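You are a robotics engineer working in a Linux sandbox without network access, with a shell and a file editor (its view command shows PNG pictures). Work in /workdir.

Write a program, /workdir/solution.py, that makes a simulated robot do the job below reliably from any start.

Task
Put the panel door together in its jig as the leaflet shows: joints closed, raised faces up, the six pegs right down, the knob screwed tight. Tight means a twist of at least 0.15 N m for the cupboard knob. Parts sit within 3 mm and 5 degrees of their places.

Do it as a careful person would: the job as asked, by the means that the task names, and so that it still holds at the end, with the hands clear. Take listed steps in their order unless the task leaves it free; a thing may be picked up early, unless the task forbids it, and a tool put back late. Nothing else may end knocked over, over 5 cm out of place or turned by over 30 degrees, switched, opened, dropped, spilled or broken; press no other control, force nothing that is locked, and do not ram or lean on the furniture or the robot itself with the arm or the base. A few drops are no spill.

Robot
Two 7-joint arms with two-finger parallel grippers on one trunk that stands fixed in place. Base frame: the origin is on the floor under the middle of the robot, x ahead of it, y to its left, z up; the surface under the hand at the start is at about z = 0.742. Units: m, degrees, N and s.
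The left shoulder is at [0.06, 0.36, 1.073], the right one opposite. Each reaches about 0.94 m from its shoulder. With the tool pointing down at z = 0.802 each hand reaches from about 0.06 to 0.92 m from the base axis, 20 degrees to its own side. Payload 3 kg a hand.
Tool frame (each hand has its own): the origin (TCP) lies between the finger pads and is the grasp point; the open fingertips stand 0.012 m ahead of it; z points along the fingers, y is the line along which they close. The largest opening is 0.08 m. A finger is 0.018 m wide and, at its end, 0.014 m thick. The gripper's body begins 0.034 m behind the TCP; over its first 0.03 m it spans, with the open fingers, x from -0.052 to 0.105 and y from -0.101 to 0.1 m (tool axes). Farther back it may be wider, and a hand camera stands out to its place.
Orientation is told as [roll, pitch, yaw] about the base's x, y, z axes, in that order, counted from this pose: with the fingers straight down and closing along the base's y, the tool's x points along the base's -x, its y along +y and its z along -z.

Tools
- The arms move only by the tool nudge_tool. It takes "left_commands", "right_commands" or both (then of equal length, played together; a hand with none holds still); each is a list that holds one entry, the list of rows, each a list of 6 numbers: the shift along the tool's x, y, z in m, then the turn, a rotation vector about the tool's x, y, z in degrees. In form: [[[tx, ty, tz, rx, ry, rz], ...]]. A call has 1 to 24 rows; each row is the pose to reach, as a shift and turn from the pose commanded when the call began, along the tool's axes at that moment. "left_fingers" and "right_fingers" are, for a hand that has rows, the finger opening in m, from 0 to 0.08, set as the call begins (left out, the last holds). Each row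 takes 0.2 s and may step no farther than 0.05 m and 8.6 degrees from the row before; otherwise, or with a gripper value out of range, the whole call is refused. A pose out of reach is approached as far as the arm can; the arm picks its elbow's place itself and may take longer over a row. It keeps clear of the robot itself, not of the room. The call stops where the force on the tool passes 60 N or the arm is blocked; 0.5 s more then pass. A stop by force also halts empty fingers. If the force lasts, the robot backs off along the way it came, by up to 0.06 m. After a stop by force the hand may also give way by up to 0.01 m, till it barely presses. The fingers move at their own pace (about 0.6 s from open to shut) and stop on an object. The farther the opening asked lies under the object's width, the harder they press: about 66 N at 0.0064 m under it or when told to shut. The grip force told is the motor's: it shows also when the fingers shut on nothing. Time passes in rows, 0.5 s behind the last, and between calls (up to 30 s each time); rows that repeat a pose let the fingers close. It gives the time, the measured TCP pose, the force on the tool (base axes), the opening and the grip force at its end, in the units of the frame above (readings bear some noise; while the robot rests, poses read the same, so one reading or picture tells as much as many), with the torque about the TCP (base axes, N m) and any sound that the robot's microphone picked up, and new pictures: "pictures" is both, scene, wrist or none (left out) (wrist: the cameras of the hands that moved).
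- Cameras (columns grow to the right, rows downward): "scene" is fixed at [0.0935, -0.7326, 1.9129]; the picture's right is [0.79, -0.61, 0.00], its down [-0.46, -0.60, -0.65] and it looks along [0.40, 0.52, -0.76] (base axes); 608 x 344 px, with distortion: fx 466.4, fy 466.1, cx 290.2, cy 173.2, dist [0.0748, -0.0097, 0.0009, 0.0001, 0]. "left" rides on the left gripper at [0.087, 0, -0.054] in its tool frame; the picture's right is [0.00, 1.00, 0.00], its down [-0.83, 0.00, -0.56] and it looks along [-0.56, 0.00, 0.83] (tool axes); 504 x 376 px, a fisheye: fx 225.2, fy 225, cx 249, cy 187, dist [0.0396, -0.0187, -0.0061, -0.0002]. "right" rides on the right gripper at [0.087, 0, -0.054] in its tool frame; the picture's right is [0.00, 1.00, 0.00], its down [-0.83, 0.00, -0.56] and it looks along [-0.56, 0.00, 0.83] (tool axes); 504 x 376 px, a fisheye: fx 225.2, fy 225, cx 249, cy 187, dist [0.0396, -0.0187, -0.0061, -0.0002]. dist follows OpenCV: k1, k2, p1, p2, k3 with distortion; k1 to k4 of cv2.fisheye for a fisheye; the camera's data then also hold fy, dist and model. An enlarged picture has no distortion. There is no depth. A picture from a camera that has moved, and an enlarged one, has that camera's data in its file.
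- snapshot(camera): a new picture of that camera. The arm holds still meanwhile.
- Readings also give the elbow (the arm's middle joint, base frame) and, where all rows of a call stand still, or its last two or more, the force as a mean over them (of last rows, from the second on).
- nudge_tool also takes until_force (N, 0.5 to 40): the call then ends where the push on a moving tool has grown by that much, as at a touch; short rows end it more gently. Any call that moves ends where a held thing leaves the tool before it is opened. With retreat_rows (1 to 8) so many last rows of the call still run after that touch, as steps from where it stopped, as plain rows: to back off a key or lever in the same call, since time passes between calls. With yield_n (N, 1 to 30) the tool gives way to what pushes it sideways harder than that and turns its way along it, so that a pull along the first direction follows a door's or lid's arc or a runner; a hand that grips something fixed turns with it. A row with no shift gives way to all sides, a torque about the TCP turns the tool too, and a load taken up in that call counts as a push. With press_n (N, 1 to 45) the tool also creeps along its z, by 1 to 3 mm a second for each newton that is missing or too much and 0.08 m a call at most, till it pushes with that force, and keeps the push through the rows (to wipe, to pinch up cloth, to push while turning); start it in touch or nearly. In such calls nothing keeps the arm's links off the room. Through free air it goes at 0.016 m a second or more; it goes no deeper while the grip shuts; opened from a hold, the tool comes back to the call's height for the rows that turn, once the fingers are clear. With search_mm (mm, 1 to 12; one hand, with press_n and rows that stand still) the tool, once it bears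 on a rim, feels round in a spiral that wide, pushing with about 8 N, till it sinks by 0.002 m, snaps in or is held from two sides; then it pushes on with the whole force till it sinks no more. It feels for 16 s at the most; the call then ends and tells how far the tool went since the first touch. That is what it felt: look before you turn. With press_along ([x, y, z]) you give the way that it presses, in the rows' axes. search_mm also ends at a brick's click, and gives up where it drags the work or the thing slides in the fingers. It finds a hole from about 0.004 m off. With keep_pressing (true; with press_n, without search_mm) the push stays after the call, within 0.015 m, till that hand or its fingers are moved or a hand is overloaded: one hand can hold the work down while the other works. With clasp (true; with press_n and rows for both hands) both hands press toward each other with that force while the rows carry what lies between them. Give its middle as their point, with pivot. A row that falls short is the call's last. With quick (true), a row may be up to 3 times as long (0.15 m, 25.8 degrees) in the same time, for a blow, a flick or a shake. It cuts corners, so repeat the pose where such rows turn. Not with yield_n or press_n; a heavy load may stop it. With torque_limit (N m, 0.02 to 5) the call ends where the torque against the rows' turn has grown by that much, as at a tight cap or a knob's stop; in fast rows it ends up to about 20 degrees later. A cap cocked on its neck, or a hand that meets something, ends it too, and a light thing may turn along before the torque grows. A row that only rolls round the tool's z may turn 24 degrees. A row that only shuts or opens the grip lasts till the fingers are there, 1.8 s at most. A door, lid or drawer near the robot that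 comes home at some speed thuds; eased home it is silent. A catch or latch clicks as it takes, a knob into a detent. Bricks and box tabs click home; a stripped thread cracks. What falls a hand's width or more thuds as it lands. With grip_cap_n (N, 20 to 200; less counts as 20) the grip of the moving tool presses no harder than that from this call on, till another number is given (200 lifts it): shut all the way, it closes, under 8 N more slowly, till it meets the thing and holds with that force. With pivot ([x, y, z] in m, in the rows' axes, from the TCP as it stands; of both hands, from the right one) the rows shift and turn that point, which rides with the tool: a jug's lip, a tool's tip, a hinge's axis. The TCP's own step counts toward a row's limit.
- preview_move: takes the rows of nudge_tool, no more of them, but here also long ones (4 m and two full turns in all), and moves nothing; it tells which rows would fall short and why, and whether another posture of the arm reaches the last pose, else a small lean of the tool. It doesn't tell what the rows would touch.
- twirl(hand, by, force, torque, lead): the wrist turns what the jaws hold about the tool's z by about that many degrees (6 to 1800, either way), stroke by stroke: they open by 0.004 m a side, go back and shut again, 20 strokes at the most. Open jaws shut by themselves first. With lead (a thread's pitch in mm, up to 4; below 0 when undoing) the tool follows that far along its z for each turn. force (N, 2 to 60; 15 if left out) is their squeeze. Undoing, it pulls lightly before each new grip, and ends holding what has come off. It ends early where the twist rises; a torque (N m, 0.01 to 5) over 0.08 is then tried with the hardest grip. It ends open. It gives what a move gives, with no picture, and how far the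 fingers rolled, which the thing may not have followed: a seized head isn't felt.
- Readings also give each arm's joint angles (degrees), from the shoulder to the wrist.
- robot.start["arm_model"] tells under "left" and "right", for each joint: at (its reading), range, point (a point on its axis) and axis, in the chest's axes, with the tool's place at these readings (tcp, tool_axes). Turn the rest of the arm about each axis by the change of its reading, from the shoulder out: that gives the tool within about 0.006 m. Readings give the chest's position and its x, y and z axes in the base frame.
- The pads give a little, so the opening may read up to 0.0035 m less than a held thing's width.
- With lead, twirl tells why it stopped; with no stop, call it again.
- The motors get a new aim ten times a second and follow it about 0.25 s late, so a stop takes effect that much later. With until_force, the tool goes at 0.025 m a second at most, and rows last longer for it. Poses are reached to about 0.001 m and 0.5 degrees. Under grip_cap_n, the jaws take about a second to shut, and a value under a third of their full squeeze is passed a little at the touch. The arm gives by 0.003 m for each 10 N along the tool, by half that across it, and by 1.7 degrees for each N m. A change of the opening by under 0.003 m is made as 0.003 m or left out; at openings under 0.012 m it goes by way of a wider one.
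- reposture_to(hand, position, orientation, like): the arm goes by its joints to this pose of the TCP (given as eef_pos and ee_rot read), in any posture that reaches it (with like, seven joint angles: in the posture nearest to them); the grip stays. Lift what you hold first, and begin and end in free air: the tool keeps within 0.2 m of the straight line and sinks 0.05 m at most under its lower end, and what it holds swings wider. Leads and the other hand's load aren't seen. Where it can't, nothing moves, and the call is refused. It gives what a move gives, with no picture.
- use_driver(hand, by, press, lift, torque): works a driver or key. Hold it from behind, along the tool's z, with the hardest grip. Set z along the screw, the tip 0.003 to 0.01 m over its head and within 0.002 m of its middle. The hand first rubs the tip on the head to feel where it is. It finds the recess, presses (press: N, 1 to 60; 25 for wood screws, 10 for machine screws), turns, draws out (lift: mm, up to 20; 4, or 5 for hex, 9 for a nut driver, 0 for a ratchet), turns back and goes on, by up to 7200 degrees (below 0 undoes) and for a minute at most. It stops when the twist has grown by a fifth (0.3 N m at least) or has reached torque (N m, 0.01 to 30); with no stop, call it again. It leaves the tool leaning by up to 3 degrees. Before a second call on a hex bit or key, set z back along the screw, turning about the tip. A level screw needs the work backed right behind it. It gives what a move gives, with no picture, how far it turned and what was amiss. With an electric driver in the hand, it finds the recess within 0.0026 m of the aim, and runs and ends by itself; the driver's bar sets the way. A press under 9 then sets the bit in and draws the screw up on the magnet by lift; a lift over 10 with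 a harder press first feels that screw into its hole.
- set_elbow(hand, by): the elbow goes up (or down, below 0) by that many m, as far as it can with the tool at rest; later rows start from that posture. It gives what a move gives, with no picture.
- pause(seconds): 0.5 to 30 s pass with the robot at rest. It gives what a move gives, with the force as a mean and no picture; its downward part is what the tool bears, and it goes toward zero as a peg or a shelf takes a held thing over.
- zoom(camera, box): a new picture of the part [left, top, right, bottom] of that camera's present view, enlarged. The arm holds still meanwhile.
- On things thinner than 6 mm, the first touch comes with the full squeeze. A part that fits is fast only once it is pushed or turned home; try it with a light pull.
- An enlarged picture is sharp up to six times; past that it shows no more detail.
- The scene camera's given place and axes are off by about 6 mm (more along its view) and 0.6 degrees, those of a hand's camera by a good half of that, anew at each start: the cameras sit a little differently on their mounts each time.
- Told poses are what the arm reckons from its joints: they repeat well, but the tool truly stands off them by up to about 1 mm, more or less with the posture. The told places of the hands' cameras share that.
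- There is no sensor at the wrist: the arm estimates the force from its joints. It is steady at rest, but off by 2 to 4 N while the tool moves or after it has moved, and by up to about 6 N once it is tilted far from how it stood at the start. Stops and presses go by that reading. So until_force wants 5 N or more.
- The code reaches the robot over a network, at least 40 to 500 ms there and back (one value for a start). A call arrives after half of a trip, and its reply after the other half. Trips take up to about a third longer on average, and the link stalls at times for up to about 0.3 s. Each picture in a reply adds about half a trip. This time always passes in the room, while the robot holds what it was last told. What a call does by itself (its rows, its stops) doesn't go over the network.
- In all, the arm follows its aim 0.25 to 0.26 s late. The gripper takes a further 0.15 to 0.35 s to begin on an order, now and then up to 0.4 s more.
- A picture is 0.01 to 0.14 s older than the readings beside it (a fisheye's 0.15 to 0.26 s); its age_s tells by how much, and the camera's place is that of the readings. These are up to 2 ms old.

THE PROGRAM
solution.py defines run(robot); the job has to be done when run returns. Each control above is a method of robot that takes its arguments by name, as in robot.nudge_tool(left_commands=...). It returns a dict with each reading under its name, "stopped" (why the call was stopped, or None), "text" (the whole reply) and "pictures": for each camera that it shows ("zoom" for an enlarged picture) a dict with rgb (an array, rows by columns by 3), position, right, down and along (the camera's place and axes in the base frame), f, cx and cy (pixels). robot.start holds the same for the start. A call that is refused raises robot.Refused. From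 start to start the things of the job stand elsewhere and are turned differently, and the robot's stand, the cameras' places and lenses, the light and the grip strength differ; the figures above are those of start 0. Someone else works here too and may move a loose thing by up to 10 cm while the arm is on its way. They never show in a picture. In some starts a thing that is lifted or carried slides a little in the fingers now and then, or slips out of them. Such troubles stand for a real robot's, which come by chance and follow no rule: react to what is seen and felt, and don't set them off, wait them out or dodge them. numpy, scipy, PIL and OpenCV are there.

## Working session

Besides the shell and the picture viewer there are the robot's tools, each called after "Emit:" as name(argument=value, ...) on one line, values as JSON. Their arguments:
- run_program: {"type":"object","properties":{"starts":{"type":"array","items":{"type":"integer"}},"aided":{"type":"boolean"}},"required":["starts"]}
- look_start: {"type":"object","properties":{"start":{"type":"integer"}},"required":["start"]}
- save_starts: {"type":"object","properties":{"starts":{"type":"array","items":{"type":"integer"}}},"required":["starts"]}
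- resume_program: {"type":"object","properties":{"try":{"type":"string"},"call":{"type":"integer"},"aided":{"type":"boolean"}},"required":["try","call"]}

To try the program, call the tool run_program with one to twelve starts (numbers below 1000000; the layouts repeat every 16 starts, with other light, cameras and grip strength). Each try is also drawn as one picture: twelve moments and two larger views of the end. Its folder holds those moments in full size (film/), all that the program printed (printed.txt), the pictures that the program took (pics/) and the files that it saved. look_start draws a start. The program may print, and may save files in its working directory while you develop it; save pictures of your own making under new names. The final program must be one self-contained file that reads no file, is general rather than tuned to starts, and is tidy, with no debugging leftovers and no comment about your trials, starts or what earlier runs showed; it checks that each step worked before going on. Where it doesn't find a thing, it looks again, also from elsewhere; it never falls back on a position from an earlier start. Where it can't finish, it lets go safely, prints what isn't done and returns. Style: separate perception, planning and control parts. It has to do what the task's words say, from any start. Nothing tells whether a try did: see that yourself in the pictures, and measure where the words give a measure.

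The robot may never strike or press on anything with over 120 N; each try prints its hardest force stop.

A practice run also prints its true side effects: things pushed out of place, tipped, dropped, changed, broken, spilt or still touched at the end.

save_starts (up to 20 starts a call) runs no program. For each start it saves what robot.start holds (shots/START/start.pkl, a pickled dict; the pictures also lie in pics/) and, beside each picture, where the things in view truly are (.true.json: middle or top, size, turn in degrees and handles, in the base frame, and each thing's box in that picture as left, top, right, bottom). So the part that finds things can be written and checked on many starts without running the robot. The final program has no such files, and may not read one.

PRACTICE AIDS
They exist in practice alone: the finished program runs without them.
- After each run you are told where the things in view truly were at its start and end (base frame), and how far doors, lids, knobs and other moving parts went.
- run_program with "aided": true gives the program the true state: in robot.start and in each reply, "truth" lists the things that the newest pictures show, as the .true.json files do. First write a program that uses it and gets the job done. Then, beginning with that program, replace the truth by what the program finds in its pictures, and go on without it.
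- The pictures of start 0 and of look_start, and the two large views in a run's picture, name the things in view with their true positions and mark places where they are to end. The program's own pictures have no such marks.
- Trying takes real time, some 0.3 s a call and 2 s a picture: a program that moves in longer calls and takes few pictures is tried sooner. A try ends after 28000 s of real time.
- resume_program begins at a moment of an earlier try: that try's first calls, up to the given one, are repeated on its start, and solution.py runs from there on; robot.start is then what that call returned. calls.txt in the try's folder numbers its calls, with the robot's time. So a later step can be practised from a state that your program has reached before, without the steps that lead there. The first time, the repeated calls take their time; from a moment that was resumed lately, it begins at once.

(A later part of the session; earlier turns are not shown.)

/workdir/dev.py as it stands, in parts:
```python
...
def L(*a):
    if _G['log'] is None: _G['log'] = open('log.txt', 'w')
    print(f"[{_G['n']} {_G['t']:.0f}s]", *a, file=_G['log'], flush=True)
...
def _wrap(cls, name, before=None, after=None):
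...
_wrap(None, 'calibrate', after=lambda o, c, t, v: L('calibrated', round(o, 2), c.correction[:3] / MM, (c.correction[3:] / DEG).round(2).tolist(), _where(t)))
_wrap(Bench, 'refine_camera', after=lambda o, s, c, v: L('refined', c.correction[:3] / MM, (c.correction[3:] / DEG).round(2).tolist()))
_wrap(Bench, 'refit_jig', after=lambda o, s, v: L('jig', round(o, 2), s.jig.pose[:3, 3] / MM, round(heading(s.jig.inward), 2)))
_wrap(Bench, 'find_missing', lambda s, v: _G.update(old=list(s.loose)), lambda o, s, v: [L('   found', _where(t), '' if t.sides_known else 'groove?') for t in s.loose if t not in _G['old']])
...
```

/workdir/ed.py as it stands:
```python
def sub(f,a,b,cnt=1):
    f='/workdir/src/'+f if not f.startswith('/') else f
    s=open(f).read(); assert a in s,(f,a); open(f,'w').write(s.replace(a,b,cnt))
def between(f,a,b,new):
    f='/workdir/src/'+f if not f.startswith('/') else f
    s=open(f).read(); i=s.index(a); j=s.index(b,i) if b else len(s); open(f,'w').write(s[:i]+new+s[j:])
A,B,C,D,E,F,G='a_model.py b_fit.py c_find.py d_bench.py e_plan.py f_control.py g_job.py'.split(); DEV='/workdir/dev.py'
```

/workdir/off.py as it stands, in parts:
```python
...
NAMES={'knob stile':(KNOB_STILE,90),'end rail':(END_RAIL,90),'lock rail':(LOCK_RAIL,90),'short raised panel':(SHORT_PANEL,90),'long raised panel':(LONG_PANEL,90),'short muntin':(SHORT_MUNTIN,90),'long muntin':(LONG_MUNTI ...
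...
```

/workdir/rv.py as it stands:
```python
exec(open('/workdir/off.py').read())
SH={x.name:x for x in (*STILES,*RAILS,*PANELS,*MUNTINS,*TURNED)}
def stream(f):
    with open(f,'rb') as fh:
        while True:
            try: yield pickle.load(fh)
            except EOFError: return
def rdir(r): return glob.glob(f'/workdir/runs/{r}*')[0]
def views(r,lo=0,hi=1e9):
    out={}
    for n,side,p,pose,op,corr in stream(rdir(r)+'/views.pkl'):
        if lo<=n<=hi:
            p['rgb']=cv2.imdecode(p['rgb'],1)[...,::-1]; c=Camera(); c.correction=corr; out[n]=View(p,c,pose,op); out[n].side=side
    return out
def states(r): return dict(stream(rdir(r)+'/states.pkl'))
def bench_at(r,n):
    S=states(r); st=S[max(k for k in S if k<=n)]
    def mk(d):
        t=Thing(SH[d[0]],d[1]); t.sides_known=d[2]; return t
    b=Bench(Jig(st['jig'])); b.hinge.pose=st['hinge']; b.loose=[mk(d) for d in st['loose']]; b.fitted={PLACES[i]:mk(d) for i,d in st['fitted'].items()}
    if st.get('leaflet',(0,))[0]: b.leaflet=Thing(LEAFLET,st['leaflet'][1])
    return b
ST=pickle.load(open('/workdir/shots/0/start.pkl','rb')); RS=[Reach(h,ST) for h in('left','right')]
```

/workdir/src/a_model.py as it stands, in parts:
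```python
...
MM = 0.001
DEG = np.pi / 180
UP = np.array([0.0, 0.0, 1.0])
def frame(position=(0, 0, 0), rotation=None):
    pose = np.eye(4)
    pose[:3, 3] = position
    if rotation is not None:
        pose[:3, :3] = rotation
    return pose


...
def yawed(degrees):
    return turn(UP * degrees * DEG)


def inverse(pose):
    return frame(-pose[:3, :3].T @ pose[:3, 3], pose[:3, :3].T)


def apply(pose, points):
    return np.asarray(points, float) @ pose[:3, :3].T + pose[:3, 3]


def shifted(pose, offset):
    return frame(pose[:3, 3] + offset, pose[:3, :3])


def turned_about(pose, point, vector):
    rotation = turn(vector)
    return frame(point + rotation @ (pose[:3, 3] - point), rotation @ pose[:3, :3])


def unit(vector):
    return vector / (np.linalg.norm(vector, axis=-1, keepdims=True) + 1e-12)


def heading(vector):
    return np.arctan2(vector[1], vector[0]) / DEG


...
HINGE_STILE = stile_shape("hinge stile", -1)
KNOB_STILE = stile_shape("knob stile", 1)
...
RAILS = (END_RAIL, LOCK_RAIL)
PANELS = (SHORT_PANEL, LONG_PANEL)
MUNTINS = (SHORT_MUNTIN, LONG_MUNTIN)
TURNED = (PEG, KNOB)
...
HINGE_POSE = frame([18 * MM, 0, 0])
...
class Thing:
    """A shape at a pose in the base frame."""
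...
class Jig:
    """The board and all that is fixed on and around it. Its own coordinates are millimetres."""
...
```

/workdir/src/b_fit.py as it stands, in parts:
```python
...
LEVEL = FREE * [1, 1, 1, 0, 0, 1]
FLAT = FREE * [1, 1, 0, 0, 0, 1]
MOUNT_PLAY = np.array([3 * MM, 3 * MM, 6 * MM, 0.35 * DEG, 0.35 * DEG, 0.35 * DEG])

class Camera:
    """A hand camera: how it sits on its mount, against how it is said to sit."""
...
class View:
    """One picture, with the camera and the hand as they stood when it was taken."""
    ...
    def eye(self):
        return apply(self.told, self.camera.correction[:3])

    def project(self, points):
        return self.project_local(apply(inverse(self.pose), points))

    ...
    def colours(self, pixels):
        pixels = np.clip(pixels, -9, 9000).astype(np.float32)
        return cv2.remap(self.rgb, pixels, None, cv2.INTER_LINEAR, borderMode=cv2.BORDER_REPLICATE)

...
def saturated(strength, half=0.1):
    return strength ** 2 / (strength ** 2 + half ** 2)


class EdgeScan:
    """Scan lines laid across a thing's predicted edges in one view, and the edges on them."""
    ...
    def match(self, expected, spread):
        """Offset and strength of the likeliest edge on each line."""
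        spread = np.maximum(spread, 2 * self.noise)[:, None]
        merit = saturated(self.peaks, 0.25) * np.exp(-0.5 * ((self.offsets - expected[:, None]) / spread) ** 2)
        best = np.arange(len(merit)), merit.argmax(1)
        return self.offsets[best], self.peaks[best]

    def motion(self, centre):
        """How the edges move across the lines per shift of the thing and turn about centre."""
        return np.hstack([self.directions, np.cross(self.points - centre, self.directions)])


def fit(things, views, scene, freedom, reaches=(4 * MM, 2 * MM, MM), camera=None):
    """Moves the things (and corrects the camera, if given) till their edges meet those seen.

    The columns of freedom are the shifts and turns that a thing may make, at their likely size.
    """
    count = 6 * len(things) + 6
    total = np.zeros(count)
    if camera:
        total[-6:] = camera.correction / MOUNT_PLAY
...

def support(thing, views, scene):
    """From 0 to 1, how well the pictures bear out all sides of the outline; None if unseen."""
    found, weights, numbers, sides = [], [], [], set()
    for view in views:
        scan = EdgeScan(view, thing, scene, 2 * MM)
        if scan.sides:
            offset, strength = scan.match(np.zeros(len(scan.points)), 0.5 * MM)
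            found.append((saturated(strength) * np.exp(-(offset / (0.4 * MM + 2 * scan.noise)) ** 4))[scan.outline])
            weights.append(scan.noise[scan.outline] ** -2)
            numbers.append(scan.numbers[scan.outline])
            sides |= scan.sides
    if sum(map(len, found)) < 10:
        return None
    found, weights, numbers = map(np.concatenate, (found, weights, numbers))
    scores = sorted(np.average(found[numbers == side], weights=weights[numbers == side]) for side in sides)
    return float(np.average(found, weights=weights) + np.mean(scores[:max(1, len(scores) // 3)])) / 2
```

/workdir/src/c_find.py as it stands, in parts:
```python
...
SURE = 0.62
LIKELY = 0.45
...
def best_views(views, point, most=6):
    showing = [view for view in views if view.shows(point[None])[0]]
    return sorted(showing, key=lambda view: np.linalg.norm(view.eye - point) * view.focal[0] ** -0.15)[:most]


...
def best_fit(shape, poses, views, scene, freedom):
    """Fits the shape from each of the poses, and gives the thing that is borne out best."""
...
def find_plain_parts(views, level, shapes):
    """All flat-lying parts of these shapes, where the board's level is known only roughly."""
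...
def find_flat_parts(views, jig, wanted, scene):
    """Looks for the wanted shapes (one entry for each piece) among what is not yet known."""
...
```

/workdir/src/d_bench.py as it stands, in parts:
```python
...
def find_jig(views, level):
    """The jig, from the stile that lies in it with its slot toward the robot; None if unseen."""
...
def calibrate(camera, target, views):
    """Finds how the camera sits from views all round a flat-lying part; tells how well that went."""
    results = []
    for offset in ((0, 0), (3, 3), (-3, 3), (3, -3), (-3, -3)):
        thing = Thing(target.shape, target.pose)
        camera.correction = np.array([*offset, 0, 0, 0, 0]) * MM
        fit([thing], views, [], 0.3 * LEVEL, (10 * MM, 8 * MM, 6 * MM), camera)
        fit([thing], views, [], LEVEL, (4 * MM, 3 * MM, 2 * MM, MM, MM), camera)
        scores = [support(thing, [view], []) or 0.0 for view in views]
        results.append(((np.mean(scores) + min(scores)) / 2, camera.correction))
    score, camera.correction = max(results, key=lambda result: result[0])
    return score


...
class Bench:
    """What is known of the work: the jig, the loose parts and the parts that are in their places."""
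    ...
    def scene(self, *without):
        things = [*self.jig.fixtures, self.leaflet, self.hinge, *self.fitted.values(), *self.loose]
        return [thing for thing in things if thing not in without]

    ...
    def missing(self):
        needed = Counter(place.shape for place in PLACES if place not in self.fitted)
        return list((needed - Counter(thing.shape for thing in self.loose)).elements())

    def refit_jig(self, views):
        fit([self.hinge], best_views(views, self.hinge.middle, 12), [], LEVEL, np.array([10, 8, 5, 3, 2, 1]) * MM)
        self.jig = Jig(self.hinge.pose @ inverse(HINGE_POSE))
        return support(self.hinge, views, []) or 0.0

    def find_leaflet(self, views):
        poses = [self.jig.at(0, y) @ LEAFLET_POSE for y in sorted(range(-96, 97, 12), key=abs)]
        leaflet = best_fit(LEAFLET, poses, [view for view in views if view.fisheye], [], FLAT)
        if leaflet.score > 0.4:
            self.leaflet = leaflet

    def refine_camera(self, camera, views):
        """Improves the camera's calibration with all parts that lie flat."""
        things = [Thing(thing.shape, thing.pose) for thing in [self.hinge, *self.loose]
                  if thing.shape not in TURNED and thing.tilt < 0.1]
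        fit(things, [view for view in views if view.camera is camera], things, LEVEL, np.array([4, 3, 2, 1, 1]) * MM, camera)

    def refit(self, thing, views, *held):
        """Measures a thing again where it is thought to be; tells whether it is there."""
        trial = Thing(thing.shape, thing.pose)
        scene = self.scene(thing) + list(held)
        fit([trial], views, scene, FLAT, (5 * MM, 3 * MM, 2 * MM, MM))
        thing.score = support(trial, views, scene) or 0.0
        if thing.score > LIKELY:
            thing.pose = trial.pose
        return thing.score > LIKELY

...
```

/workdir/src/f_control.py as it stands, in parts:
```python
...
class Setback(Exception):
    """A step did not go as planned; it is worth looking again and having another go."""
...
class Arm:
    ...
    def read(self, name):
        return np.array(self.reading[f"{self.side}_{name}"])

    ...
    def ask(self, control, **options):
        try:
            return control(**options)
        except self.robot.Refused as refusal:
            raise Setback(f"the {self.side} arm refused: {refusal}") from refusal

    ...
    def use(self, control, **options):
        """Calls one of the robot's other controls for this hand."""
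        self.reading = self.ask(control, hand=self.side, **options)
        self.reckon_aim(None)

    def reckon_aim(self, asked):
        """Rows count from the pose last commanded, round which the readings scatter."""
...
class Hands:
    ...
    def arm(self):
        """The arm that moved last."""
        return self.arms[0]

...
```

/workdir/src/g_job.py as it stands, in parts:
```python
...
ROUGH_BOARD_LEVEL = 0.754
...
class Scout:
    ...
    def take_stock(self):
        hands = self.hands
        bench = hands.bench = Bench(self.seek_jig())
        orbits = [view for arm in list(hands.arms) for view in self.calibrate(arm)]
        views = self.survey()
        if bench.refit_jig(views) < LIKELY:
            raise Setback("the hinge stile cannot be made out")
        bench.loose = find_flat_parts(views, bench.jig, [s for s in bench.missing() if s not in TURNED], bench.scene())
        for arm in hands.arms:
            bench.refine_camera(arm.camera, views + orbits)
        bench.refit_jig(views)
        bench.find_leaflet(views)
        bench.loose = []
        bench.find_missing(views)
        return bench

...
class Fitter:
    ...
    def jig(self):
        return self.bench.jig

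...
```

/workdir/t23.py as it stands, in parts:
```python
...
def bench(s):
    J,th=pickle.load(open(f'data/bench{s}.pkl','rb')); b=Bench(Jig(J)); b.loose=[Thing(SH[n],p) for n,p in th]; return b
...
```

```bash
cd /workdir && cp -r src src_v4 && python - <<'E'
exec(open('ed.py').read())
between(B,'def fit(','def support(','''def fit(things, views, scene, freedom, reaches=(4 * MM, 2 * MM, MM), cameras=()):
    """Moves the things till their edges meet those seen.

    The columns of freedom are the shifts and turns that a thing may make, at their likely size.
    Cameras that are given are corrected as well, and the things may then all rise or sink together.
    """
    slots = {item: 6 * index + np.arange(6) for index, item in enumerate([*things, *cameras])}
    total = np.concatenate([np.zeros(6 * len(things)), *(camera.correction / MOUNT_PLAY for camera in cameras), [0]])
    for reach in reaches:
        terms = []
        for thing, view in itertools.product(things, views):
            scan = EdgeScan(view, thing, scene, 1.5 * reach)
            if len(scan.points):
                jacobian, unknowns = scan.motion(thing.middle) @ freedom, slots[thing]
                if cameras:
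                    mount = -scan.motion(view.eye) @ np.kron(np.eye(2), view.told[:3, :3]) * MOUNT_PLAY
                    jacobian = np.hstack([jacobian, mount, scan.directions[:, 2:] * LEVEL_PLAY])
                    unknowns = np.r_[unknowns, slots[view.camera], -1]
                terms.append((scan, jacobian, unknowns))
        change = likeliest_change(terms, total, reach)
        total += change
        for thing in things:
            twist = freedom @ change[slots[thing]]
            thing.pose = shifted(turned_about(thing.pose, thing.middle, twist[3:]), twist[:3] + UP * change[-1] * LEVEL_PLAY)
        for camera in cameras:
            camera.correction = total[slots[camera]] * MOUNT_PLAY


def likeliest_change(terms, total, reach):
    """Robust least squares: the change of the unknowns, each likely to be within 1, that lays the edges on those seen."""
    change = np.zeros(len(total))
    for spread in reach * np.array([0.8, 0.6, 0.45, 0.3]):
        normal, pull = np.eye(len(total)), -(total + change)
        for scan, jacobian, unknowns in terms:
            expected = jacobian @ change[unknowns]
            offset, strength = scan.match(expected, spread)
            miss = offset - expected
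            weight = saturated(strength) * np.where(scan.outline, 1, 0.25) / scan.noise ** 2
            weight /= (1 + (miss / np.maximum(1.5 * spread, 2 * scan.noise)) ** 2) ** 2
            normal[np.ix_(unknowns, unknowns)] += jacobian.T @ (jacobian * weight[:, None])
            pull[unknowns] += jacobian.T @ (weight * miss)
        change += np.linalg.solve(normal, pull)
    return change


''')
sub(B,'''MOUNT_PLAY = np''','''LEVEL_PLAY = 10 * MM
MOUNT_PLAY = np''')
E
cat > cb.py <<'E'
exec(open('/workdir/rv.py').read())
import json,re,os
RUNS=[os.path.basename(r) for r in sorted(glob.glob('/workdir/runs/01[5-7]_*')+glob.glob('/workdir/runs/02[017]_*')) if 'start34' not in r]
def truth(s):
    T=[]
    for t in json.load(open(f'/workdir/shots/{s%16}/pics/000_scene.true.json'))['things']:
        if t['name'] in NAMES and t['name']!='drawbore peg' and t['tilt']==0:
            sh,dy=NAMES[t['name']]; T.append(Thing(sh,frame([*t['centre'][:2],t['foot_top_z'][0]],yawed(t['yaw']+dy))))
    return T
def load(r):
    n0=min(states(r+'/') if 0 else dict(stream(f'/workdir/runs/{r}/states.pkl')))
    out={}
    cams={'left':Camera(),'right':Camera()}
    for n,side,p,pose,op,corr in stream(f'/workdir/runs/{r}/views.pkl'):
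        if n>n0: break
        p['rgb']=cv2.imdecode(p['rgb'],1)[...,::-1]; out[n]=View(p,cams[side],pose,op); out[n].side=side; out[n].n=n; out[n].corr=corr
    log=open(f'/workdir/runs/{r}/log.txt').read()
    cal=[int(m) for m in re.findall(r'\[(\d+) \d+s\] calibrated',log)]
    orbits=[[v for n,v in out.items() if n<=c][-12:] for c in cal]
    survey=[v for n,v in out.items() if n>cal[-1]]
    st=dict(stream(f'/workdir/runs/{r}/states.pkl'))[n0]
    return out,cams,orbits,survey,st
def cerr(a,b):
    "worst sideways error, mm, over a few points in front of the camera"
    d=a-b; P=np.array([[0,0,.12],[0,0,.25],[.1,0,.2],[-.1,0,.2],[0,.1,.2],[0,-.1,.2]])
    e=d[:3]+np.cross(d[3:],P); u=unit(P)
    return np.linalg.norm(e-(e*u).sum(1)[:,None]*u,axis=1).max()/MM
E
cat > t41.py <<'E'
exec(open('/workdir/cb.py').read())
k=int(sys.argv[1]); ref={}
for r in RUNS[k::2]:
    V,cams,orbits,survey,st=load(r); s=int(r.split('start')[1])
    T=[t for t in truth(s) if t.shape is not KNOB_STILE]; T0=[t.pose.copy() for t in T]
    lev=T[0].pose[2,3]
    t0=time.time()
    vs=list(V.values())
    LEVEL_PLAY=0.01*MM
    fit(T,[v for v in vs if v.fisheye],[],FLAT*0.001,np.array([12,10,8,6,4])*MM,list(cams.values()))
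    LEVEL_PLAY=10*MM
    fit(T,vs,T,FLAT,np.array([4,3,2,1,1])*MM,list(cams.values()))
    h=Thing(HINGE_STILE,st['hinge']); h.pose[2,3]=T[0].pose[2,3]
    fit([h],best_views(survey,h.middle,12),[],FLAT,np.array([5,3,2,1])*MM)
    e=np.array([t.pose[:3,3]-p[:3,3] for t,p in zip(T,T0)])/MM
    print(r,s%16,f'lev {e[0,2]:.1f} xy {np.median(e[:,:2],0).round(1)} sup {np.median([support(t,survey,T) or 0 for t in T]):.2f} hinge {support(h,survey,[]):.2f} | run: lev {(st["jig"][2,3]-T[0].pose[2,3])/MM:.1f}',
      'stageA',[round(cerr([v for v in survey if v.side==sd][0].corr,cams[sd].correction),1) for sd in cams],'final',[round(cerr(st['cams'][sd][0],cams[sd].correction),1) for sd in cams],f'{time.time()-t0:.0f}s',flush=True)
    ref[r]=dict(cams={sd:cams[sd].correction for sd in cams},hinge=h.pose,level=T[0].pose[2,3])
pickle.dump(ref,open(f'/workdir/data/ref{k}.pkl','wb'))
E
cat par.sh; (OMP_NUM_THREADS=1 python t41.py 0 > o1.txt 2>&1 & OMP_NUM_THREADS=1 python t41.py 1 > o2.txt 2>&1; wait); sort o1.txt o2.txt | sed 's/np.float64//g'
```

```text
#!/bin/bash
export OMP_NUM_THREADS=1 OPENBLAS_NUM_THREADS=1
python $1 0 2 3 4 6 8 > o1.txt 2>&1 & python $1 9 10 12 13 14 15 > o2.txt 2>&1; wait; cat o1.txt o2.txt
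015_start3 3 lev 0.1 xy [ 0.6 -0.2] sup 0.87 hinge 0.93 | run: lev -0.0 stageA [(1.5), (0.7)] final [(1.0), (0.2)] 4s
015_start4 4 lev -0.6 xy [-0.2 -0.1] sup 0.89 hinge 0.92 | run: lev -0.4 stageA [(0.3), (0.6)] final [(0.2), (0.3)] 3s
015_start6 6 lev -0.0 xy [0.  0.1] sup 0.86 hinge 0.93 | run: lev 0.3 stageA [(0.8), (0.6)] final [(0.1), (0.4)] 4s
016_start0 0 lev -0.3 xy [0.4 0. ] sup 0.87 hinge 0.93 | run: lev -0.2 stageA [(0.9), (0.9)] final [(0.2), (0.1)] 4s
016_start33 1 lev -0.0 xy [-0.  -0.6] sup 0.82 hinge 0.80 | run: lev -0.5 stageA [(1.3), (0.8)] final [(0.8), (0.2)] 4s
016_start37 5 lev 0.1 xy [-0.1  0.1] sup 0.89 hinge 0.95 | run: lev -0.4 stageA [(0.6), (0.3)] final [(0.0), (0.2)] 4s
016_start38 6 lev 0.3 xy [ 0.8 -0.1] sup 0.88 hinge 0.90 | run: lev -0.2 stageA [(0.5), (0.8)] final [(0.1), (0.2)] 4s
016_start39 7 lev 0.5 xy [-0.1 -0.6] sup 0.81 hinge 0.88 | run: lev -0.1 stageA [(0.9), (0.6)] final [(0.3), (0.4)] 4s
016_start43 11 lev 0.3 xy [ 0.5 -0.1] sup 0.85 hinge 0.95 | run: lev -0.2 stageA [(0.5), (0.7)] final [(0.3), (0.1)] 4s
016_start44 12 lev 0.5 xy [0.1 0.3] sup 0.88 hinge 0.94 | run: lev 0.1 stageA [(1.0), (0.8)] final [(0.1), (0.2)] 3s
016_start45 13 lev 0.4 xy [0.1 0.6] sup 0.87 hinge 0.93 | run: lev 0.1 stageA [(0.7), (0.6)] final [(0.4), (0.5)] 3s
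016_start47 15 lev -0.1 xy [-0.1 -0.6] sup 0.86 hinge 0.90 | run: lev 0.3 stageA [(0.6), (0.5)] final [(0.4), (0.4)] 3s
017_start50 2 lev -0.2 xy [ 0.2 -0.1] sup 0.86 hinge 0.89 | run: lev -0.6 stageA [(0.7), (0.6)] final [(0.1), (0.3)] 4s
017_start51 3 lev 0.3 xy [0.  0.3] sup 0.86 hinge 0.90 | run: lev -0.4 stageA [(0.2), (0.6)] final [(0.2), (0.2)] 4s
017_start52 4 lev 0.1 xy [ 0.6 -0.1] sup 0.90 hinge 0.91 | run: lev -0.3 stageA [(0.6), (1.1)] final [(0.1), (0.1)] 3s
017_start54 6 lev -0.0 xy [ 0.3 -0.1] sup 0.83 hinge 0.92 | run: lev 0.0 stageA [(1.1), (0.2)] final [(0.2), (0.4)] 4s
017_start56 8 lev 0.2 xy [ 1.1 -0.7] sup 0.83 hinge 0.92 | run: lev -0.6 stageA [(0.5), (1.9)] final [(0.2), (0.4)] 4s
017_start57 9 lev 0.1 xy [-0.2  0.3] sup 0.87 hinge 0.90 | run: lev -0.1 stageA [(0.3), (0.8)] final [(0.1), (0.1)] 3s
017_start58 10 lev 0.2 xy [ 0.  -0.2] sup 0.86 hinge 0.93 | run: lev -0.0 stageA [(1.0), (0.4)] final [(0.3), (0.1)] 4s
017_start59 11 lev 1.1 xy [ 0.5 -0.3] sup 0.86 hinge 0.92 | run: lev -0.2 stageA [(1.2), (1.0)] final [(0.8), (0.4)] 4s
017_start60 12 lev 0.3 xy [0.  0.1] sup 0.85 hinge 0.91 | run: lev -0.7 stageA [(0.5), (1.6)] final [(0.1), (0.8)] 3s
017_start61 13 lev 1.1 xy [0.3 0.5] sup 0.87 hinge 0.95 | run: lev 0.5 stageA [(1.4), (1.0)] final [(1.3), (0.9)] 3s
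017_start62 14 lev 0.1 xy [0.2 0.2] sup 0.87 hinge 0.92 | run: lev 0.3 stageA [(0.5), (0.4)] final [(0.1), (0.3)] 4s
017_start63 15 lev 0.3 xy [ 0.  -0.1] sup 0.87 hinge 0.92 | run: lev -0.2 stageA [(0.5), (0.9)] final [(0.5), (0.3)] 3s
020_start64 0 lev -0.6 xy [-0.9  0.3] sup 0.86 hinge 0.91 | run: lev -0.2 stageA [(0.6), (1.5)] final [(0.3), (1.0)] 4s
020_start66 2 lev 0.1 xy [0.5 0.5] sup 0.88 hinge 0.94 | run: lev -0.1 stageA [(0.2), (0.7)] final [(0.1), (0.2)] 3s
020_start67 3 lev 0.4 xy [ 0.4 -0.4] sup 0.88 hinge 0.93 | run: lev -0.4 stageA [(1.2), (0.4)] final [(0.8), (0.3)] 4s
020_start72 8 lev -0.2 xy [-0.  -0.4] sup 0.86 hinge 0.94 | run: lev -0.3 stageA [(0.5), (1.0)] final [(0.1), (0.3)] 4s
020_start76 12 lev 0.3 xy [0.1 0.9] sup 0.85 hinge 0.90 | run: lev 0.3 stageA [(0.7), (1.5)] final [(0.2), (1.2)] 3s
020_start78 14 lev -0.4 xy [-0.1  0.1] sup 0.86 hinge 0.94 | run: lev -0.1 stageA [(0.5), (0.4)] final [(0.1), (0.2)] 4s
021_start81 1 lev 0.3 xy [-0.1 -0.2] sup 0.84 hinge 0.93 | run: lev -0.9 stageA [(1.1), (0.7)] final [(0.5), (0.5)] 4s
021_start84 4 lev 0.2 xy [ 0.  -0.3] sup 0.86 hinge 0.93 | run: lev -0.3 stageA [(0.4), (0.9)] final [(0.2), (0.2)] 3s
021_start86 6 lev -0.3 xy [0.7 0.2] sup 0.82 hinge 0.85 | run: lev 0.7 stageA [(1.5), (0.7)] final [(0.3), (1.1)] 4s
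021_start89 9 lev 0.7 xy [0.  1.3] sup 0.88 hinge 0.83 | run: lev -0.1 stageA [(0.6), (0.6)] final [(0.3), (0.3)] 3s
021_start90 10 lev 0.7 xy [0.4 0.4] sup 0.85 hinge 0.93 | run: lev 0.0 stageA [(1.2), (1.4)] final [(0.5), (0.6)] 5s
021_start91 11 lev 0.5 xy [ 0.6 -0.7] sup 0.87 hinge 0.89 | run: lev 1.1 stageA [(1.0), (1.0)] final [(0.5), (0.7)] 4s
021_start93 13 lev 0.8 xy [ 0.3 -0.1] sup 0.89 hinge 0.93 | run: lev 0.2 stageA [(0.3), (0.4)] final [(0.2), (0.2)] 3s
021_start95 15 lev 0.6 xy [ 0.2 -0.2] sup 0.84 hinge 0.91 | run: lev 0.1 stageA [(0.4), (1.0)] final [(0.2), (0.2)] 3s
027_start101 5 lev 0.6 xy [ 0.1 -0.6] sup 0.87 hinge 0.93 | run: lev -0.2 stageA [(1.4), (0.7)] final [(0.4), (0.2)] 4s
027_start103 7 lev -0.1 xy [-0.2 -0.4] sup 0.88 hinge 0.95 | run: lev -0.4 stageA [(1.4), (1.1)] final [(0.4), (0.3)] 4s
027_start104 8 lev 0.3 xy [0.4 0.2] sup 0.86 hinge 0.91 | run: lev -0.1 stageA [(0.5), (0.8)] final [(0.3), (0.5)] 4s
027_start108 12 lev 0.3 xy [0.2 0.2] sup 0.85 hinge 0.77 | run: lev -0.2 stageA [(0.4), (0.4)] final [(0.3), (0.1)] 3s
027_start110 14 lev 0.3 xy [ 0.3 -0.5] sup 0.88 hinge 0.92 | run: lev 0.0 stageA [(0.4), (0.4)] final [(0.1), (0.2)] 4s
027_start96 0 lev 0.1 xy [-0.1  0.7] sup 0.83 hinge 0.91 | run: lev -0.4 stageA [(0.9), (0.6)] final [(0.1), (0.1)] 4s
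027_start98 2 lev -0.1 xy [0.7 1. ] sup 0.82 hinge 0.88 | run: lev -1.6 stageA [(1.1), (0.8)] final [(1.4), (0.4)] 3s
027_start99 3 lev -0.4 xy [0.3 0.2] sup 0.81 hinge 0.87 | run: lev -2.1 stageA [(0.9), (1.9)] final [(0.4), (1.9)] 4s
```

```bash
cd /workdir && cat > t42.py <<'E'
exec(open('/workdir/cb.py').read())
ref={**pickle.load(open('data/ref0.pkl','rb')),**pickle.load(open('data/ref1.pkl','rb'))}
for r in ['027_start108','021_start89','016_start33','021_start86','027_start98','027_start99','027_start103']:
    V,cams,orbits,survey,st=load(r)
    for sd in cams: cams[sd].correction=ref[r]['cams'][sd]
    h=Thing(HINGE_STILE,ref[r]['hinge']); print(r)
    for v in best_views(survey,h.middle,6):
        b=best_fit(HINGE_STILE,[h.pose@frame([x*MM,0,0],yawed(y)) for x in(-3,0,3) for y in (-.7,0,.7)],[v],[],FLAT)
        d=inverse(h.pose)@b.pose
        print('  ',v.n,v.side,'F' if v.fisheye else 'z',f'{support(h,[v],[]):.2f} -> {b.score:.2f}',(d[:2,3]/MM).round(1),round(heading(d[:3,0]),2), 'eye',(apply(inverse(h.pose),v.eye)/MM).round())
E
python t42.py
```

```text
027_start108
   83 left z 0.95 -> 0.95 [0.2 0.2] 0.03 eye [-108.   84.  260.]
   62 right z 0.94 -> 0.94 [ 0.1 -0.1] 0.02 eye [-135. -107.  235.]
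   61 right F 0.90 -> 0.93 [-0.3 -0.5] 0.03 eye [-135. -107.  235.]
   82 left F 0.88 -> 0.94 [-0.5  0.8] 0.1 eye [-108.   84.  260.]
   79 left F 0.29 -> 0.80 [ 0.6 -6.1] -0.15 eye [-108.  255.  261.]
   46 right F 0.92 -> 0.92 [-0.5 -0.4] 0.05 eye [-265.  -94.  257.]
021_start89
   60 right z 0.65 -> 0.95 [-0.4  0.8] 0.22 eye [-66. -79. 268.]
   81 left z 0.76 -> 0.94 [ 0.7 -0.4] 0.1 eye [-68.  87. 267.]
   59 right F 0.83 -> 0.94 [-0.7  0.4] 0.19 eye [-66. -79. 268.]
   80 left F 0.88 -> 0.92 [ 0.5 -0.7] 0.15 eye [-68.  87. 267.]
   56 right F 0.90 -> 0.92 [-0.4  0.4] 0.18 eye [ -65. -255.  269.]
   76 left F 0.85 -> 0.85 [ 0.5 -0.4] 0.2 eye [-69. 263. 267.]
016_start33
   86 left z 0.92 -> 0.92 [-0.   0.3] -0.02 eye [-109.   85.  259.]
   64 right z 0.64 -> 0.92 [ 0. -1.] -0.02 eye [-177. -108.  226.]
   85 left F 0.87 -> 0.90 [-0.4  0.5] 0.05 eye [-109.   85.  259.]
   63 right F 0.82 -> 0.89 [ 0.7 -0.1] -0.01 eye [-177. -108.  227.]
   82 left F 0.84 -> 0.85 [-0.2 -0. ] 0.05 eye [-107.  256.  259.]
   60 right F 0.79 -> 0.88 [ 0.4 -0.8] -0.1 eye [-110. -266.  258.]
021_start86
   79 left z 0.86 -> 0.95 [-0.3  0.7] -0.09 eye [-69.  86. 267.]
   60 right z 0.71 -> 0.94 [ 0.8 -0.2] -0.29 eye [-104.  -94.  256.]
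   78 left F 0.93 -> 0.93 [0.  0.2] -0.03 eye [-69.  86. 267.]
   59 right F 0.80 -> 0.92 [ 0.6 -0.6] -0.29 eye [-104.  -94.  256.]
   56 right F 0.82 -> 0.91 [ 0.7 -0.3] -0.35 eye [ -70. -263.  264.]
   75 left F 0.81 -> 0.86 [-0.5  0.1] -0.01 eye [-69. 261. 268.]
027_start98
   83 left z 0.82 -> 0.90 [0.5 0.3] 0.06 eye [-71.  85. 268.]
   63 right z 0.90 -> 0.91 [-0.5 -0.2] 0.0 eye [-204. -102.  206.]
   82 left F 0.86 -> 0.87 [ 0.3 -0. ] 0.12 eye [-71.  85. 268.]
   62 right F 0.82 -> 0.89 [-0.8 -0.5] 0.05 eye [-204. -102.  206.]
   79 left F 0.83 -> 0.84 [0.2 0.4] 0.19 eye [-72. 261. 268.]
   59 right F 0.88 -> 0.88 [-0.3 -0.3] 0.02 eye [-142. -266.  245.]
027_start99
   82 left z 0.96 -> 0.96 [ 0.3 -0.3] -0.04 eye [-142.   89.  246.]
   62 right z 0.91 -> 0.96 [-0.2  0.6] 0.06 eye [-164. -101.  229.]
   81 left F 0.94 -> 0.95 [-0.  -0.5] 0.02 eye [-142.   89.  246.]
   61 right F 0.93 -> 0.95 [-0.5  0.5] 0.08 eye [-164. -100.  229.]
   46 right F 0.94 -> 0.95 [ 0.  -0.3] 0.08 eye [-261.  -83.  265.]
   78 left F 0.95 -> 0.95 [ 0.3 -0.2] 0.11 eye [-108.  260.  260.]
027_start103
   61 right z 0.96 -> 0.96 [0.  0.2] 0.01 eye [-101.  -86.  252.]
   82 left z 0.95 -> 0.96 [ 0.3 -0.1] 0.0 eye [-106.   91.  260.]
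   60 right F 0.94 -> 0.94 [-0.2 -0.1] -0.0 eye [-101.  -86.  252.]
   81 left F 0.94 -> 0.95 [-0.1 -0.4] 0.04 eye [-106.   91.  260.]
   57 right F 0.95 -> 0.95 [-0.2  0. ] -0.02 eye [ -67. -256.  258.]
   45 right F 0.93 -> 0.94 [-0.4 -0.2] 0.04 eye [-264.  -80.  258.]
```

```bash
cd /workdir && sed -n 72,84p runs/027_start108/calls.txt | cut -c1-200; cat > t43.py <<'E'
exec(open('/workdir/cb.py').read())
# fisheye against zoom: told pose difference and image shift
for r in RUNS[-14:]:
    prev=None; out=[]; N=0
    cam=Camera()
    for n,side,p,pose,op,corr in stream(f'/workdir/runs/{r}/views.pkl'):
        p['rgb']=cv2.imdecode(p['rgb'],1)[...,::-1]; v=View(p,cam,pose,op)
        if not v.fisheye and prev is not None:
            N+=1
            # warp fisheye into zoom
            S=160; u=(np.stack(np.meshgrid(np.arange(S),np.arange(S)),-1)+.5)*v.size/S-.5
            d=np.dstack([(u-v.centre)/v.focal,np.ones((S,S))])@v.told[:3,:3].T
            a=prev.colours(prev.project(prev.eye+d)).mean(2); b=cv2.resize(v.rgb,(S,S),interpolation=cv2.INTER_AREA).mean(2)
            sh,_=cv2.phaseCorrelate(a.astype(np.float64),b.astype(np.float64),cv2.createHanningWindow((S,S),cv2.CV_64F))
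            e=np.hypot(*sh)*v.size[0]/S/v.focal[0]*(v.eye[2]-0.77)/MM
            dp=np.linalg.norm(v.eye-prev.eye)/MM
            if e>0.6 or dp>0.4: out.append((n,round(e,1),round(dp,1)))
        prev=v
    print(r,N,str(out).replace('np.float64',''))
E
python t43.py
```

```text
72 93.2 s snapshot
73 93.4 s zoom
74 95.5 s nudge_tool
75 95.6 s snapshot
76 95.7 s zoom
77 97.8 s nudge_tool
78 99.0 s set_elbow
79 99.1 s snapshot
80 99.2 s zoom
81 101.3 s nudge_tool
82 101.4 s snapshot
83 101.6 s zoom
84 136.8 s nudge_tool
021_start86 103 [(51, (0.7), (0.0)), (99, (0.6), (0.1)), (109, (1.5), (0.2)), (125, (1.2), (0.4)), (136, (1.9), (0.2)), (140, (0.3), (0.7)), (312, (0.8), (0.1)), (347, (0.7), (0.1)), (473, (1.0), (0.1)), (512, (10.6), (0.1)), (545, (0.8), (0.1))]
021_start89 119 [(27, (0.7), (0.1)), (104, (1.3), (0.7)), (577, (0.7), (0.2))]
021_start90 107 [(62, (0.5), (0.5)), (81, (1.0), (0.1)), (175, (0.1), (0.8)), (288, (1.1), (0.4)), (482, (0.6), (0.0))]
021_start91 107 [(7, (0.3), (0.4)), (101, (0.2), (0.5)), (127, (0.6), (0.2)), (151, (0.8), (0.1)), (223, (0.6), (0.3)), (302, (0.8), (0.0)), (464, (0.9), (0.1)), (599, (0.7), (0.1))]
021_start93 105 [(76, (1.0), (0.1)), (109, (0.6), (0.1)), (344, (0.5), (0.4)), (369, (0.7), (0.0)), (484, (0.2), (0.4)), (502, (0.7), (0.2)), (680, (0.4), (0.4))]
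021_start95 108 [(27, (0.8), (0.1)), (458, (0.6), (0.0)), (476, (0.7), (0.2))]
027_start101 89 [(4, (0.7), (0.1)), (335, (0.8), (0.2)), (393, (0.7), (0.1)), (427, (0.6), (0.1)), (445, (0.7), (0.0))]
027_start103 281 [(13, (0.1), (1.3)), (553, (0.6), (0.2)), (583, (0.2), (0.4)), (586, (0.8), (0.2)), (699, (1.9), (0.1))]
027_start104 93 [(198, (0.6), (0.1)), (269, (0.6), (0.1)), (298, (0.2), (0.6))]
027_start108 106 [(27, (0.8), (0.2)), (80, (6.1), (1.9)), (167, (0.7), (0.0)), (221, (0.6), (0.1)), (235, (0.8), (0.2)), (311, (1.4), (0.1)), (339, (0.7), (0.4)), (373, (0.9), (0.0)), (424, (0.8), (0.1))]
027_start110 97 [(77, (0.6), (0.1)), (101, (0.7), (0.0)), (133, (0.4), (0.4)), (550, (0.8), (0.6))]
027_start96 82 [(46, (1.1), (1.6)), (68, (0.6), (0.1)), (406, (0.9), (0.1))]
027_start98 44 []
027_start99 52 []
```

```bash
cd /workdir && sed -n 1,165p src/f_control.py
```

```text
# ======================================================================================
# Control
# ======================================================================================

TOUCH = 9.0
RESTING_YAW = 10

Hold = namedtuple("Hold", "tool width opening")


class Setback(Exception):
    """A step did not go as planned; it is worth looking again and having another go."""

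    def __init__(self, message, doubtful=None):
        super().__init__(message)
        self.doubtful = doubtful


class Unfinished(Exception):
    """The job cannot be carried on."""


class Arm:
    """One arm with its gripper and its camera."""

    def __init__(self, robot, side):
        self.robot, self.side = robot, side
        self.reading = robot.start
        self.reach = Reach(side, robot.start)
        self.camera = Camera()
        self.lens = apply(inverse(self.pose), robot.start["pictures"][side]["position"])
        self.aside = frame(self.reach.shoulder + [0.36, 0.26 * self.reach.sign, -0.02], pointing_down(RESTING_YAW * self.reach.sign))
        self.aim = self.pose
        self.load = None
        self.hold = None
        self.cramped = False

    def read(self, name):
        return np.array(self.reading[f"{self.side}_{name}"])

    @property
    def pose(self):
        return frame(self.read("eef_pos"), Rotation.from_euler("xyz", self.read("ee_rot") * DEG).as_matrix() @ POINTING_DOWN)

    @property
    def opening(self):
        return float(self.read("gripper_width"))

    @property
    def joints(self):
        return self.read("joint angles")

    @property
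    def held(self):
        return Thing(self.load.shape, self.pose @ self.load.pose)

    def above(self, goal):
        return (self.pose - goal)[2, 3]

    def short_of(self, goal):
        return np.linalg.norm((goal - self.pose)[:3, 3])

    def askew_to(self, goal):
        return np.linalg.norm(turn_vector(self.pose[:3, :3].T @ goal[:3, :3])) / DEG

    def ask(self, control, **options):
        try:
            return control(**options)
        except self.robot.Refused as refusal:
            raise Setback(f"the {self.side} arm refused: {refusal}") from refusal

    def nudge(self, poses, opening=None, **options):
        """One call through these poses; tells whether it was stopped."""
        steps = [inverse(self.aim) @ pose for pose in poses]
        options[f"{self.side}_commands"] = [[np.r_[step[:3, 3], turn_vector(step[:3, :3]) / DEG].tolist() for step in steps]]
        if opening is not None:
            options[f"{self.side}_fingers"] = float(np.clip(opening, 0, WIDEST_OPENING))
        self.reading = self.ask(self.robot.nudge_tool, **options)
        stopped = bool(self.reading["stopped"])
        self.reckon_aim(None if stopped or "press_n" in options else poses[-1])
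        if self.load and (self.opening < self.hold.width - 3 * MM or "left the tool" in self.reading["text"]):
            name, self.load = self.load.shape.name, None
            raise Setback(f"the {name} slipped out of the fingers")
        return stopped

    def use(self, control, **options):
        """Calls one of the robot's other controls for this hand."""
        self.reading = self.ask(control, hand=self.side, **options)
        self.reckon_aim(None)

    def reckon_aim(self, asked):
        """Rows count from the pose last commanded, round which the readings scatter."""
        if asked is None or self.short_of(asked) > 5 * MM or self.askew_to(asked) > 1.5:
            self.aim = self.pose
        else:
            shift = 0.25 * (self.pose - asked)[:3, 3]
            twist = 0.25 * turn_vector(self.pose[:3, :3] @ asked[:3, :3].T)
            self.aim = shifted(turned_about(asked, asked[:3, 3], twist), shift)

    def follow(self, poses, opening=None):
        """Moves through free air."""
        for first in range(0, len(poses), 23):
            rows = poses[max(first - 1, 0):first + 23]
            if self.nudge(rows, opening) or self.short_of(rows[-1]) > 9 * MM or self.askew_to(rows[-1]) > 4:
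                self.cramped = not self.reading["stopped"]
                raise Setback(f"the {self.side} arm did not get where it should: {self.reading['stopped'] or 'out of reach'}")

    def glide(self, goal, opening=None):
        self.follow(self.reach.between(self.aim, goal), opening)

    def feel(self, goal, force=TOUCH):
        """Creeps toward the goal; tells whether it met that force on the way."""
        return self.nudge(self.reach.between(self.aim, goal), until_force=force)

    def step(self, offset):
        self.nudge(self.reach.between(self.aim, shifted(self.aim, offset)))

    def set_fingers(self, opening):
        """A stop by force also halts the fingers, so they get a second go."""
        if self.nudge([self.aim] * 2, opening):
            self.nudge([self.aim] * 2, opening)

    def raise_elbow(self):
        """Rows let the elbow wander to one side, till the shoulder's joints are at their ends."""
        if abs(np.sin(self.joints[1:3] * DEG).prod()) > 0.24:
            self.use(self.robot.set_elbow, by=0.3)

    def unwind(self):
        """Goes aside by the joints, into the plain posture; the hand has to be well up in free air."""
        sign, bearing = self.reach.sign, self.reach.bearing(self.aside[:3, 3])
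        like = [-sign * bearing, 0, 0, 130, 0, 50, RESTING_YAW - sign * bearing]
        self.use(self.robot.reposture_to, position=self.aside[:3, 3].tolist(), orientation=[0, 0, sign * RESTING_YAW],
                 like=[float(angle) for angle in like])

    def screw(self, pitch, torque):
        """Gives what is between the fingers a clockwise turn, and takes the opened hand back the way it came.

        Tells whether the twist rose to that torque.
        """
        start, wrist = self.aim, self.joints[6]
        self.use(self.robot.twirl, by=360, lead=pitch / MM, torque=torque)
        tight = "torque asked" in (self.reading["stopped"] or "")
        rolled = (self.joints[6] - wrist) * self.reach.sign
        rolled += wrapped(heading(self.aim[:3, 1]) - heading(start[:3, 1]) - rolled)
        angles = np.linspace(rolled, 0, int(abs(rolled) / 7) + 2)
        self.follow([turned_about(start, start[:3, 3], UP * angle * DEG) for angle in angles], self.opening + 6 * MM)
        self.raise_elbow()
        return tight

    def press_down(self, force):
        self.nudge([self.aim] * 6, press_n=force, press_along=(-self.aim[2, :3]).tolist())

    def search_down(self, force, width):
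        """Presses down and feels round for a hole."""
        self.nudge([self.aim] * 2, press_n=force, search_mm=width, press_along=(-self.aim[2, :3]).tolist())

    def look(self, point, radius):
        """The whole picture of the hand's camera, and an enlarged one of the ball round the point."""
        wide = View(self.robot.snapshot(camera=self.side)["pictures"][self.side], self.camera, self.pose, self.opening)
        half = np.clip(wide.focal[0] * np.arctan(radius / np.linalg.norm(point - wide.eye)), 35, 150)
        centre = np.clip(wide.project(point), half + 1, wide.size - half - 1)
        picture = self.robot.zoom(camera=self.side, box=[int(edge) for edge in (*centre - half, *centre + half)])
        return [wide, View(picture["pictures"]["zoom"], self.camera, self.pose, self.opening)]
```

```bash
cd /workdir && python - <<'E'
exec(open('ed.py').read())
between(F,'    def use(self','    def reckon_aim','''    def use(self, control, **options):
        """Calls one of the robot's other controls for this hand and lets the arm settle; tells why it stopped."""
        stopped = self.ask(control, hand=self.side, **options)["stopped"]
        self.reading = self.ask(self.robot.pause, seconds=0.5)
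        self.reckon_aim(None)
        return stopped or ""

''')
sub(F,'''        self.use(self.robot.twirl, by=360, lead=pitch / MM, torque=torque)
        tight = "torque asked" in (self.reading["stopped"] or "")
''','''        tight = "torque asked" in self.use(self.robot.twirl, by=360, lead=pitch / MM, torque=torque)
''')
sub(D,'''0.3 * LEVEL, (10 * MM, 8 * MM, 6 * MM), camera)''','''0.3 * FLAT, (10 * MM, 8 * MM, 6 * MM), [camera])''')
sub(D,'''[], LEVEL, (4 * MM, 3 * MM, 2 * MM, MM, MM), camera)''','''[], FLAT, (4 * MM, 3 * MM, 2 * MM, MM, MM), [camera])''')
between(D,'    def refit_jig','    def find_leaflet','''    def refit_jig(self, views, freedom):
        """Measures the hinge stile and with it the jig; tells how well the views bear it out."""
        fit([self.hinge], best_views(views, self.hinge.middle, 12), [], freedom, np.array([10, 8, 5, 3, 2, 1]) * MM)
        self.jig = Jig(self.hinge.pose @ inverse(HINGE_POSE))
        return support(self.hinge, views, []) or 0.0

''')
between(D,'    def refine_camera','    def refit(self','''    def refine_cameras(self, cameras, views):
        """Improves the calibration and the board's level with all parts that lie flat on the board."""
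        level = self.jig.level
        things = [Thing(thing.shape, frame([*thing.pose[:2, 3], level], yawed(heading(thing.pose[:3, 0]))))
                  for thing in self.loose if thing.tilt < 3 and abs(thing.pose[2, 3] - level) < 6 * MM]
        things.append(self.hinge)
        fit(things, views, things, FLAT, np.array([7, 6, 5, 4, 3, 2, 1, 1]) * MM, cameras)

''')
between(G,'''        if bench.refit_jig(views) < LIKELY:''','''        bench.find_leaflet(views)''','''        bench.refit_jig(views, LEVEL)
        bench.loose = find_flat_parts(views, bench.jig, [s for s in bench.missing() if s not in TURNED], bench.scene())
        bench.refine_cameras([arm.camera for arm in hands.arms], views + orbits)
        bench.loose = []
        if bench.refit_jig(views, FLAT) < SURE:
            raise Setback("the hinge stile cannot be made out")
''')
sub(G,'''        bench.find_leaflet(views)
        bench.loose = []
''','''        bench.find_leaflet(views)
''')
sub(DEV,"""_wrap(Bench, 'refine_camera', after=lambda o, s, c, v: L('refined', c.correction[:3] / MM, (c.correction[3:] / DEG).round(2).tolist()))""","""_wrap(Bench, 'refine_cameras', after=lambda o, s, cs, v: [L('refined', c.correction[:3] / MM, (c.correction[3:] / DEG).round(2).tolist()) for c in cs])""")
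sub(DEV,"""after=lambda o, s, v: L('jig',""","""after=lambda o, s, v, f: L('jig',""")
E
cat > t44.py <<'E'
exec(open('/workdir/cb.py').read())
ref={**pickle.load(open('data/ref0.pkl','rb')),**pickle.load(open('data/ref1.pkl','rb'))}
k=int(sys.argv[1])
for r in RUNS[::-1][k::2]:
    V,cams,orbits,survey,st=load(r); R=ref[r]; t0=time.time()
    vs=list(V.values()); jig=None; i=0
    while jig is None: jig=find_jig(vs[i:i+2],ROUGH_BOARD_LEVEL); i+=2
    b=Bench(jig); msg=''; ov=[]
    for o in orbits:
        cam=o[0].camera; cam.correction=np.zeros(6)
        parts=find_plain_parts(o[:2],jig.level,RAILS+PANELS+MUNTINS)
        z=[v for v in o[2:] if not v.fisheye]
        t=min(parts,key=lambda p:sum(np.linalg.norm(v.project(p.middle)-v.size/2) for v in z))
        s=calibrate(cam,t,z); ov+=o[2:]
        msg+=f' {o[0].side[0]} {t.shape.name[:8]} {s:.2f} e{cerr(cam.correction,R["cams"][o[0].side]):.1f}'
    s1=b.refit_jig(survey,LEVEL); l1=(b.jig.level-R['level'])/MM
    b.loose=find_flat_parts(survey,b.jig,[s for s in b.missing() if s not in TURNED],b.scene())
    n=sum(t.tilt<3 and abs(t.pose[2,3]-b.jig.level)<6*MM for t in b.loose)
    b.refine_cameras(list(cams.values()),survey+ov)
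    s2=b.refit_jig(survey,FLAT); d=inverse(R['hinge'])@b.hinge.pose
    print(r,msg,f'| jig {s1:.2f} {l1:.1f} n{n} -> {s2:.2f}',(d[:3,3]/MM).round(1),f'{heading(d[:3,0]):.2f}',*[f'{cerr(cams[sd].correction,R["cams"][sd]):.1f}' for sd in cams],f'{time.time()-t0:.0f}s',flush=True)
E
(OMP_NUM_THREADS=1 python t44.py 0 > o1.txt 2>&1 & OMP_NUM_THREADS=1 python t44.py 1 > o2.txt 2>&1; wait); sort o1.txt o2.txt
```

```text
Still running in the background as job /tmp/bash_jobs.1000/69679625ea67 (pid 9088).
```

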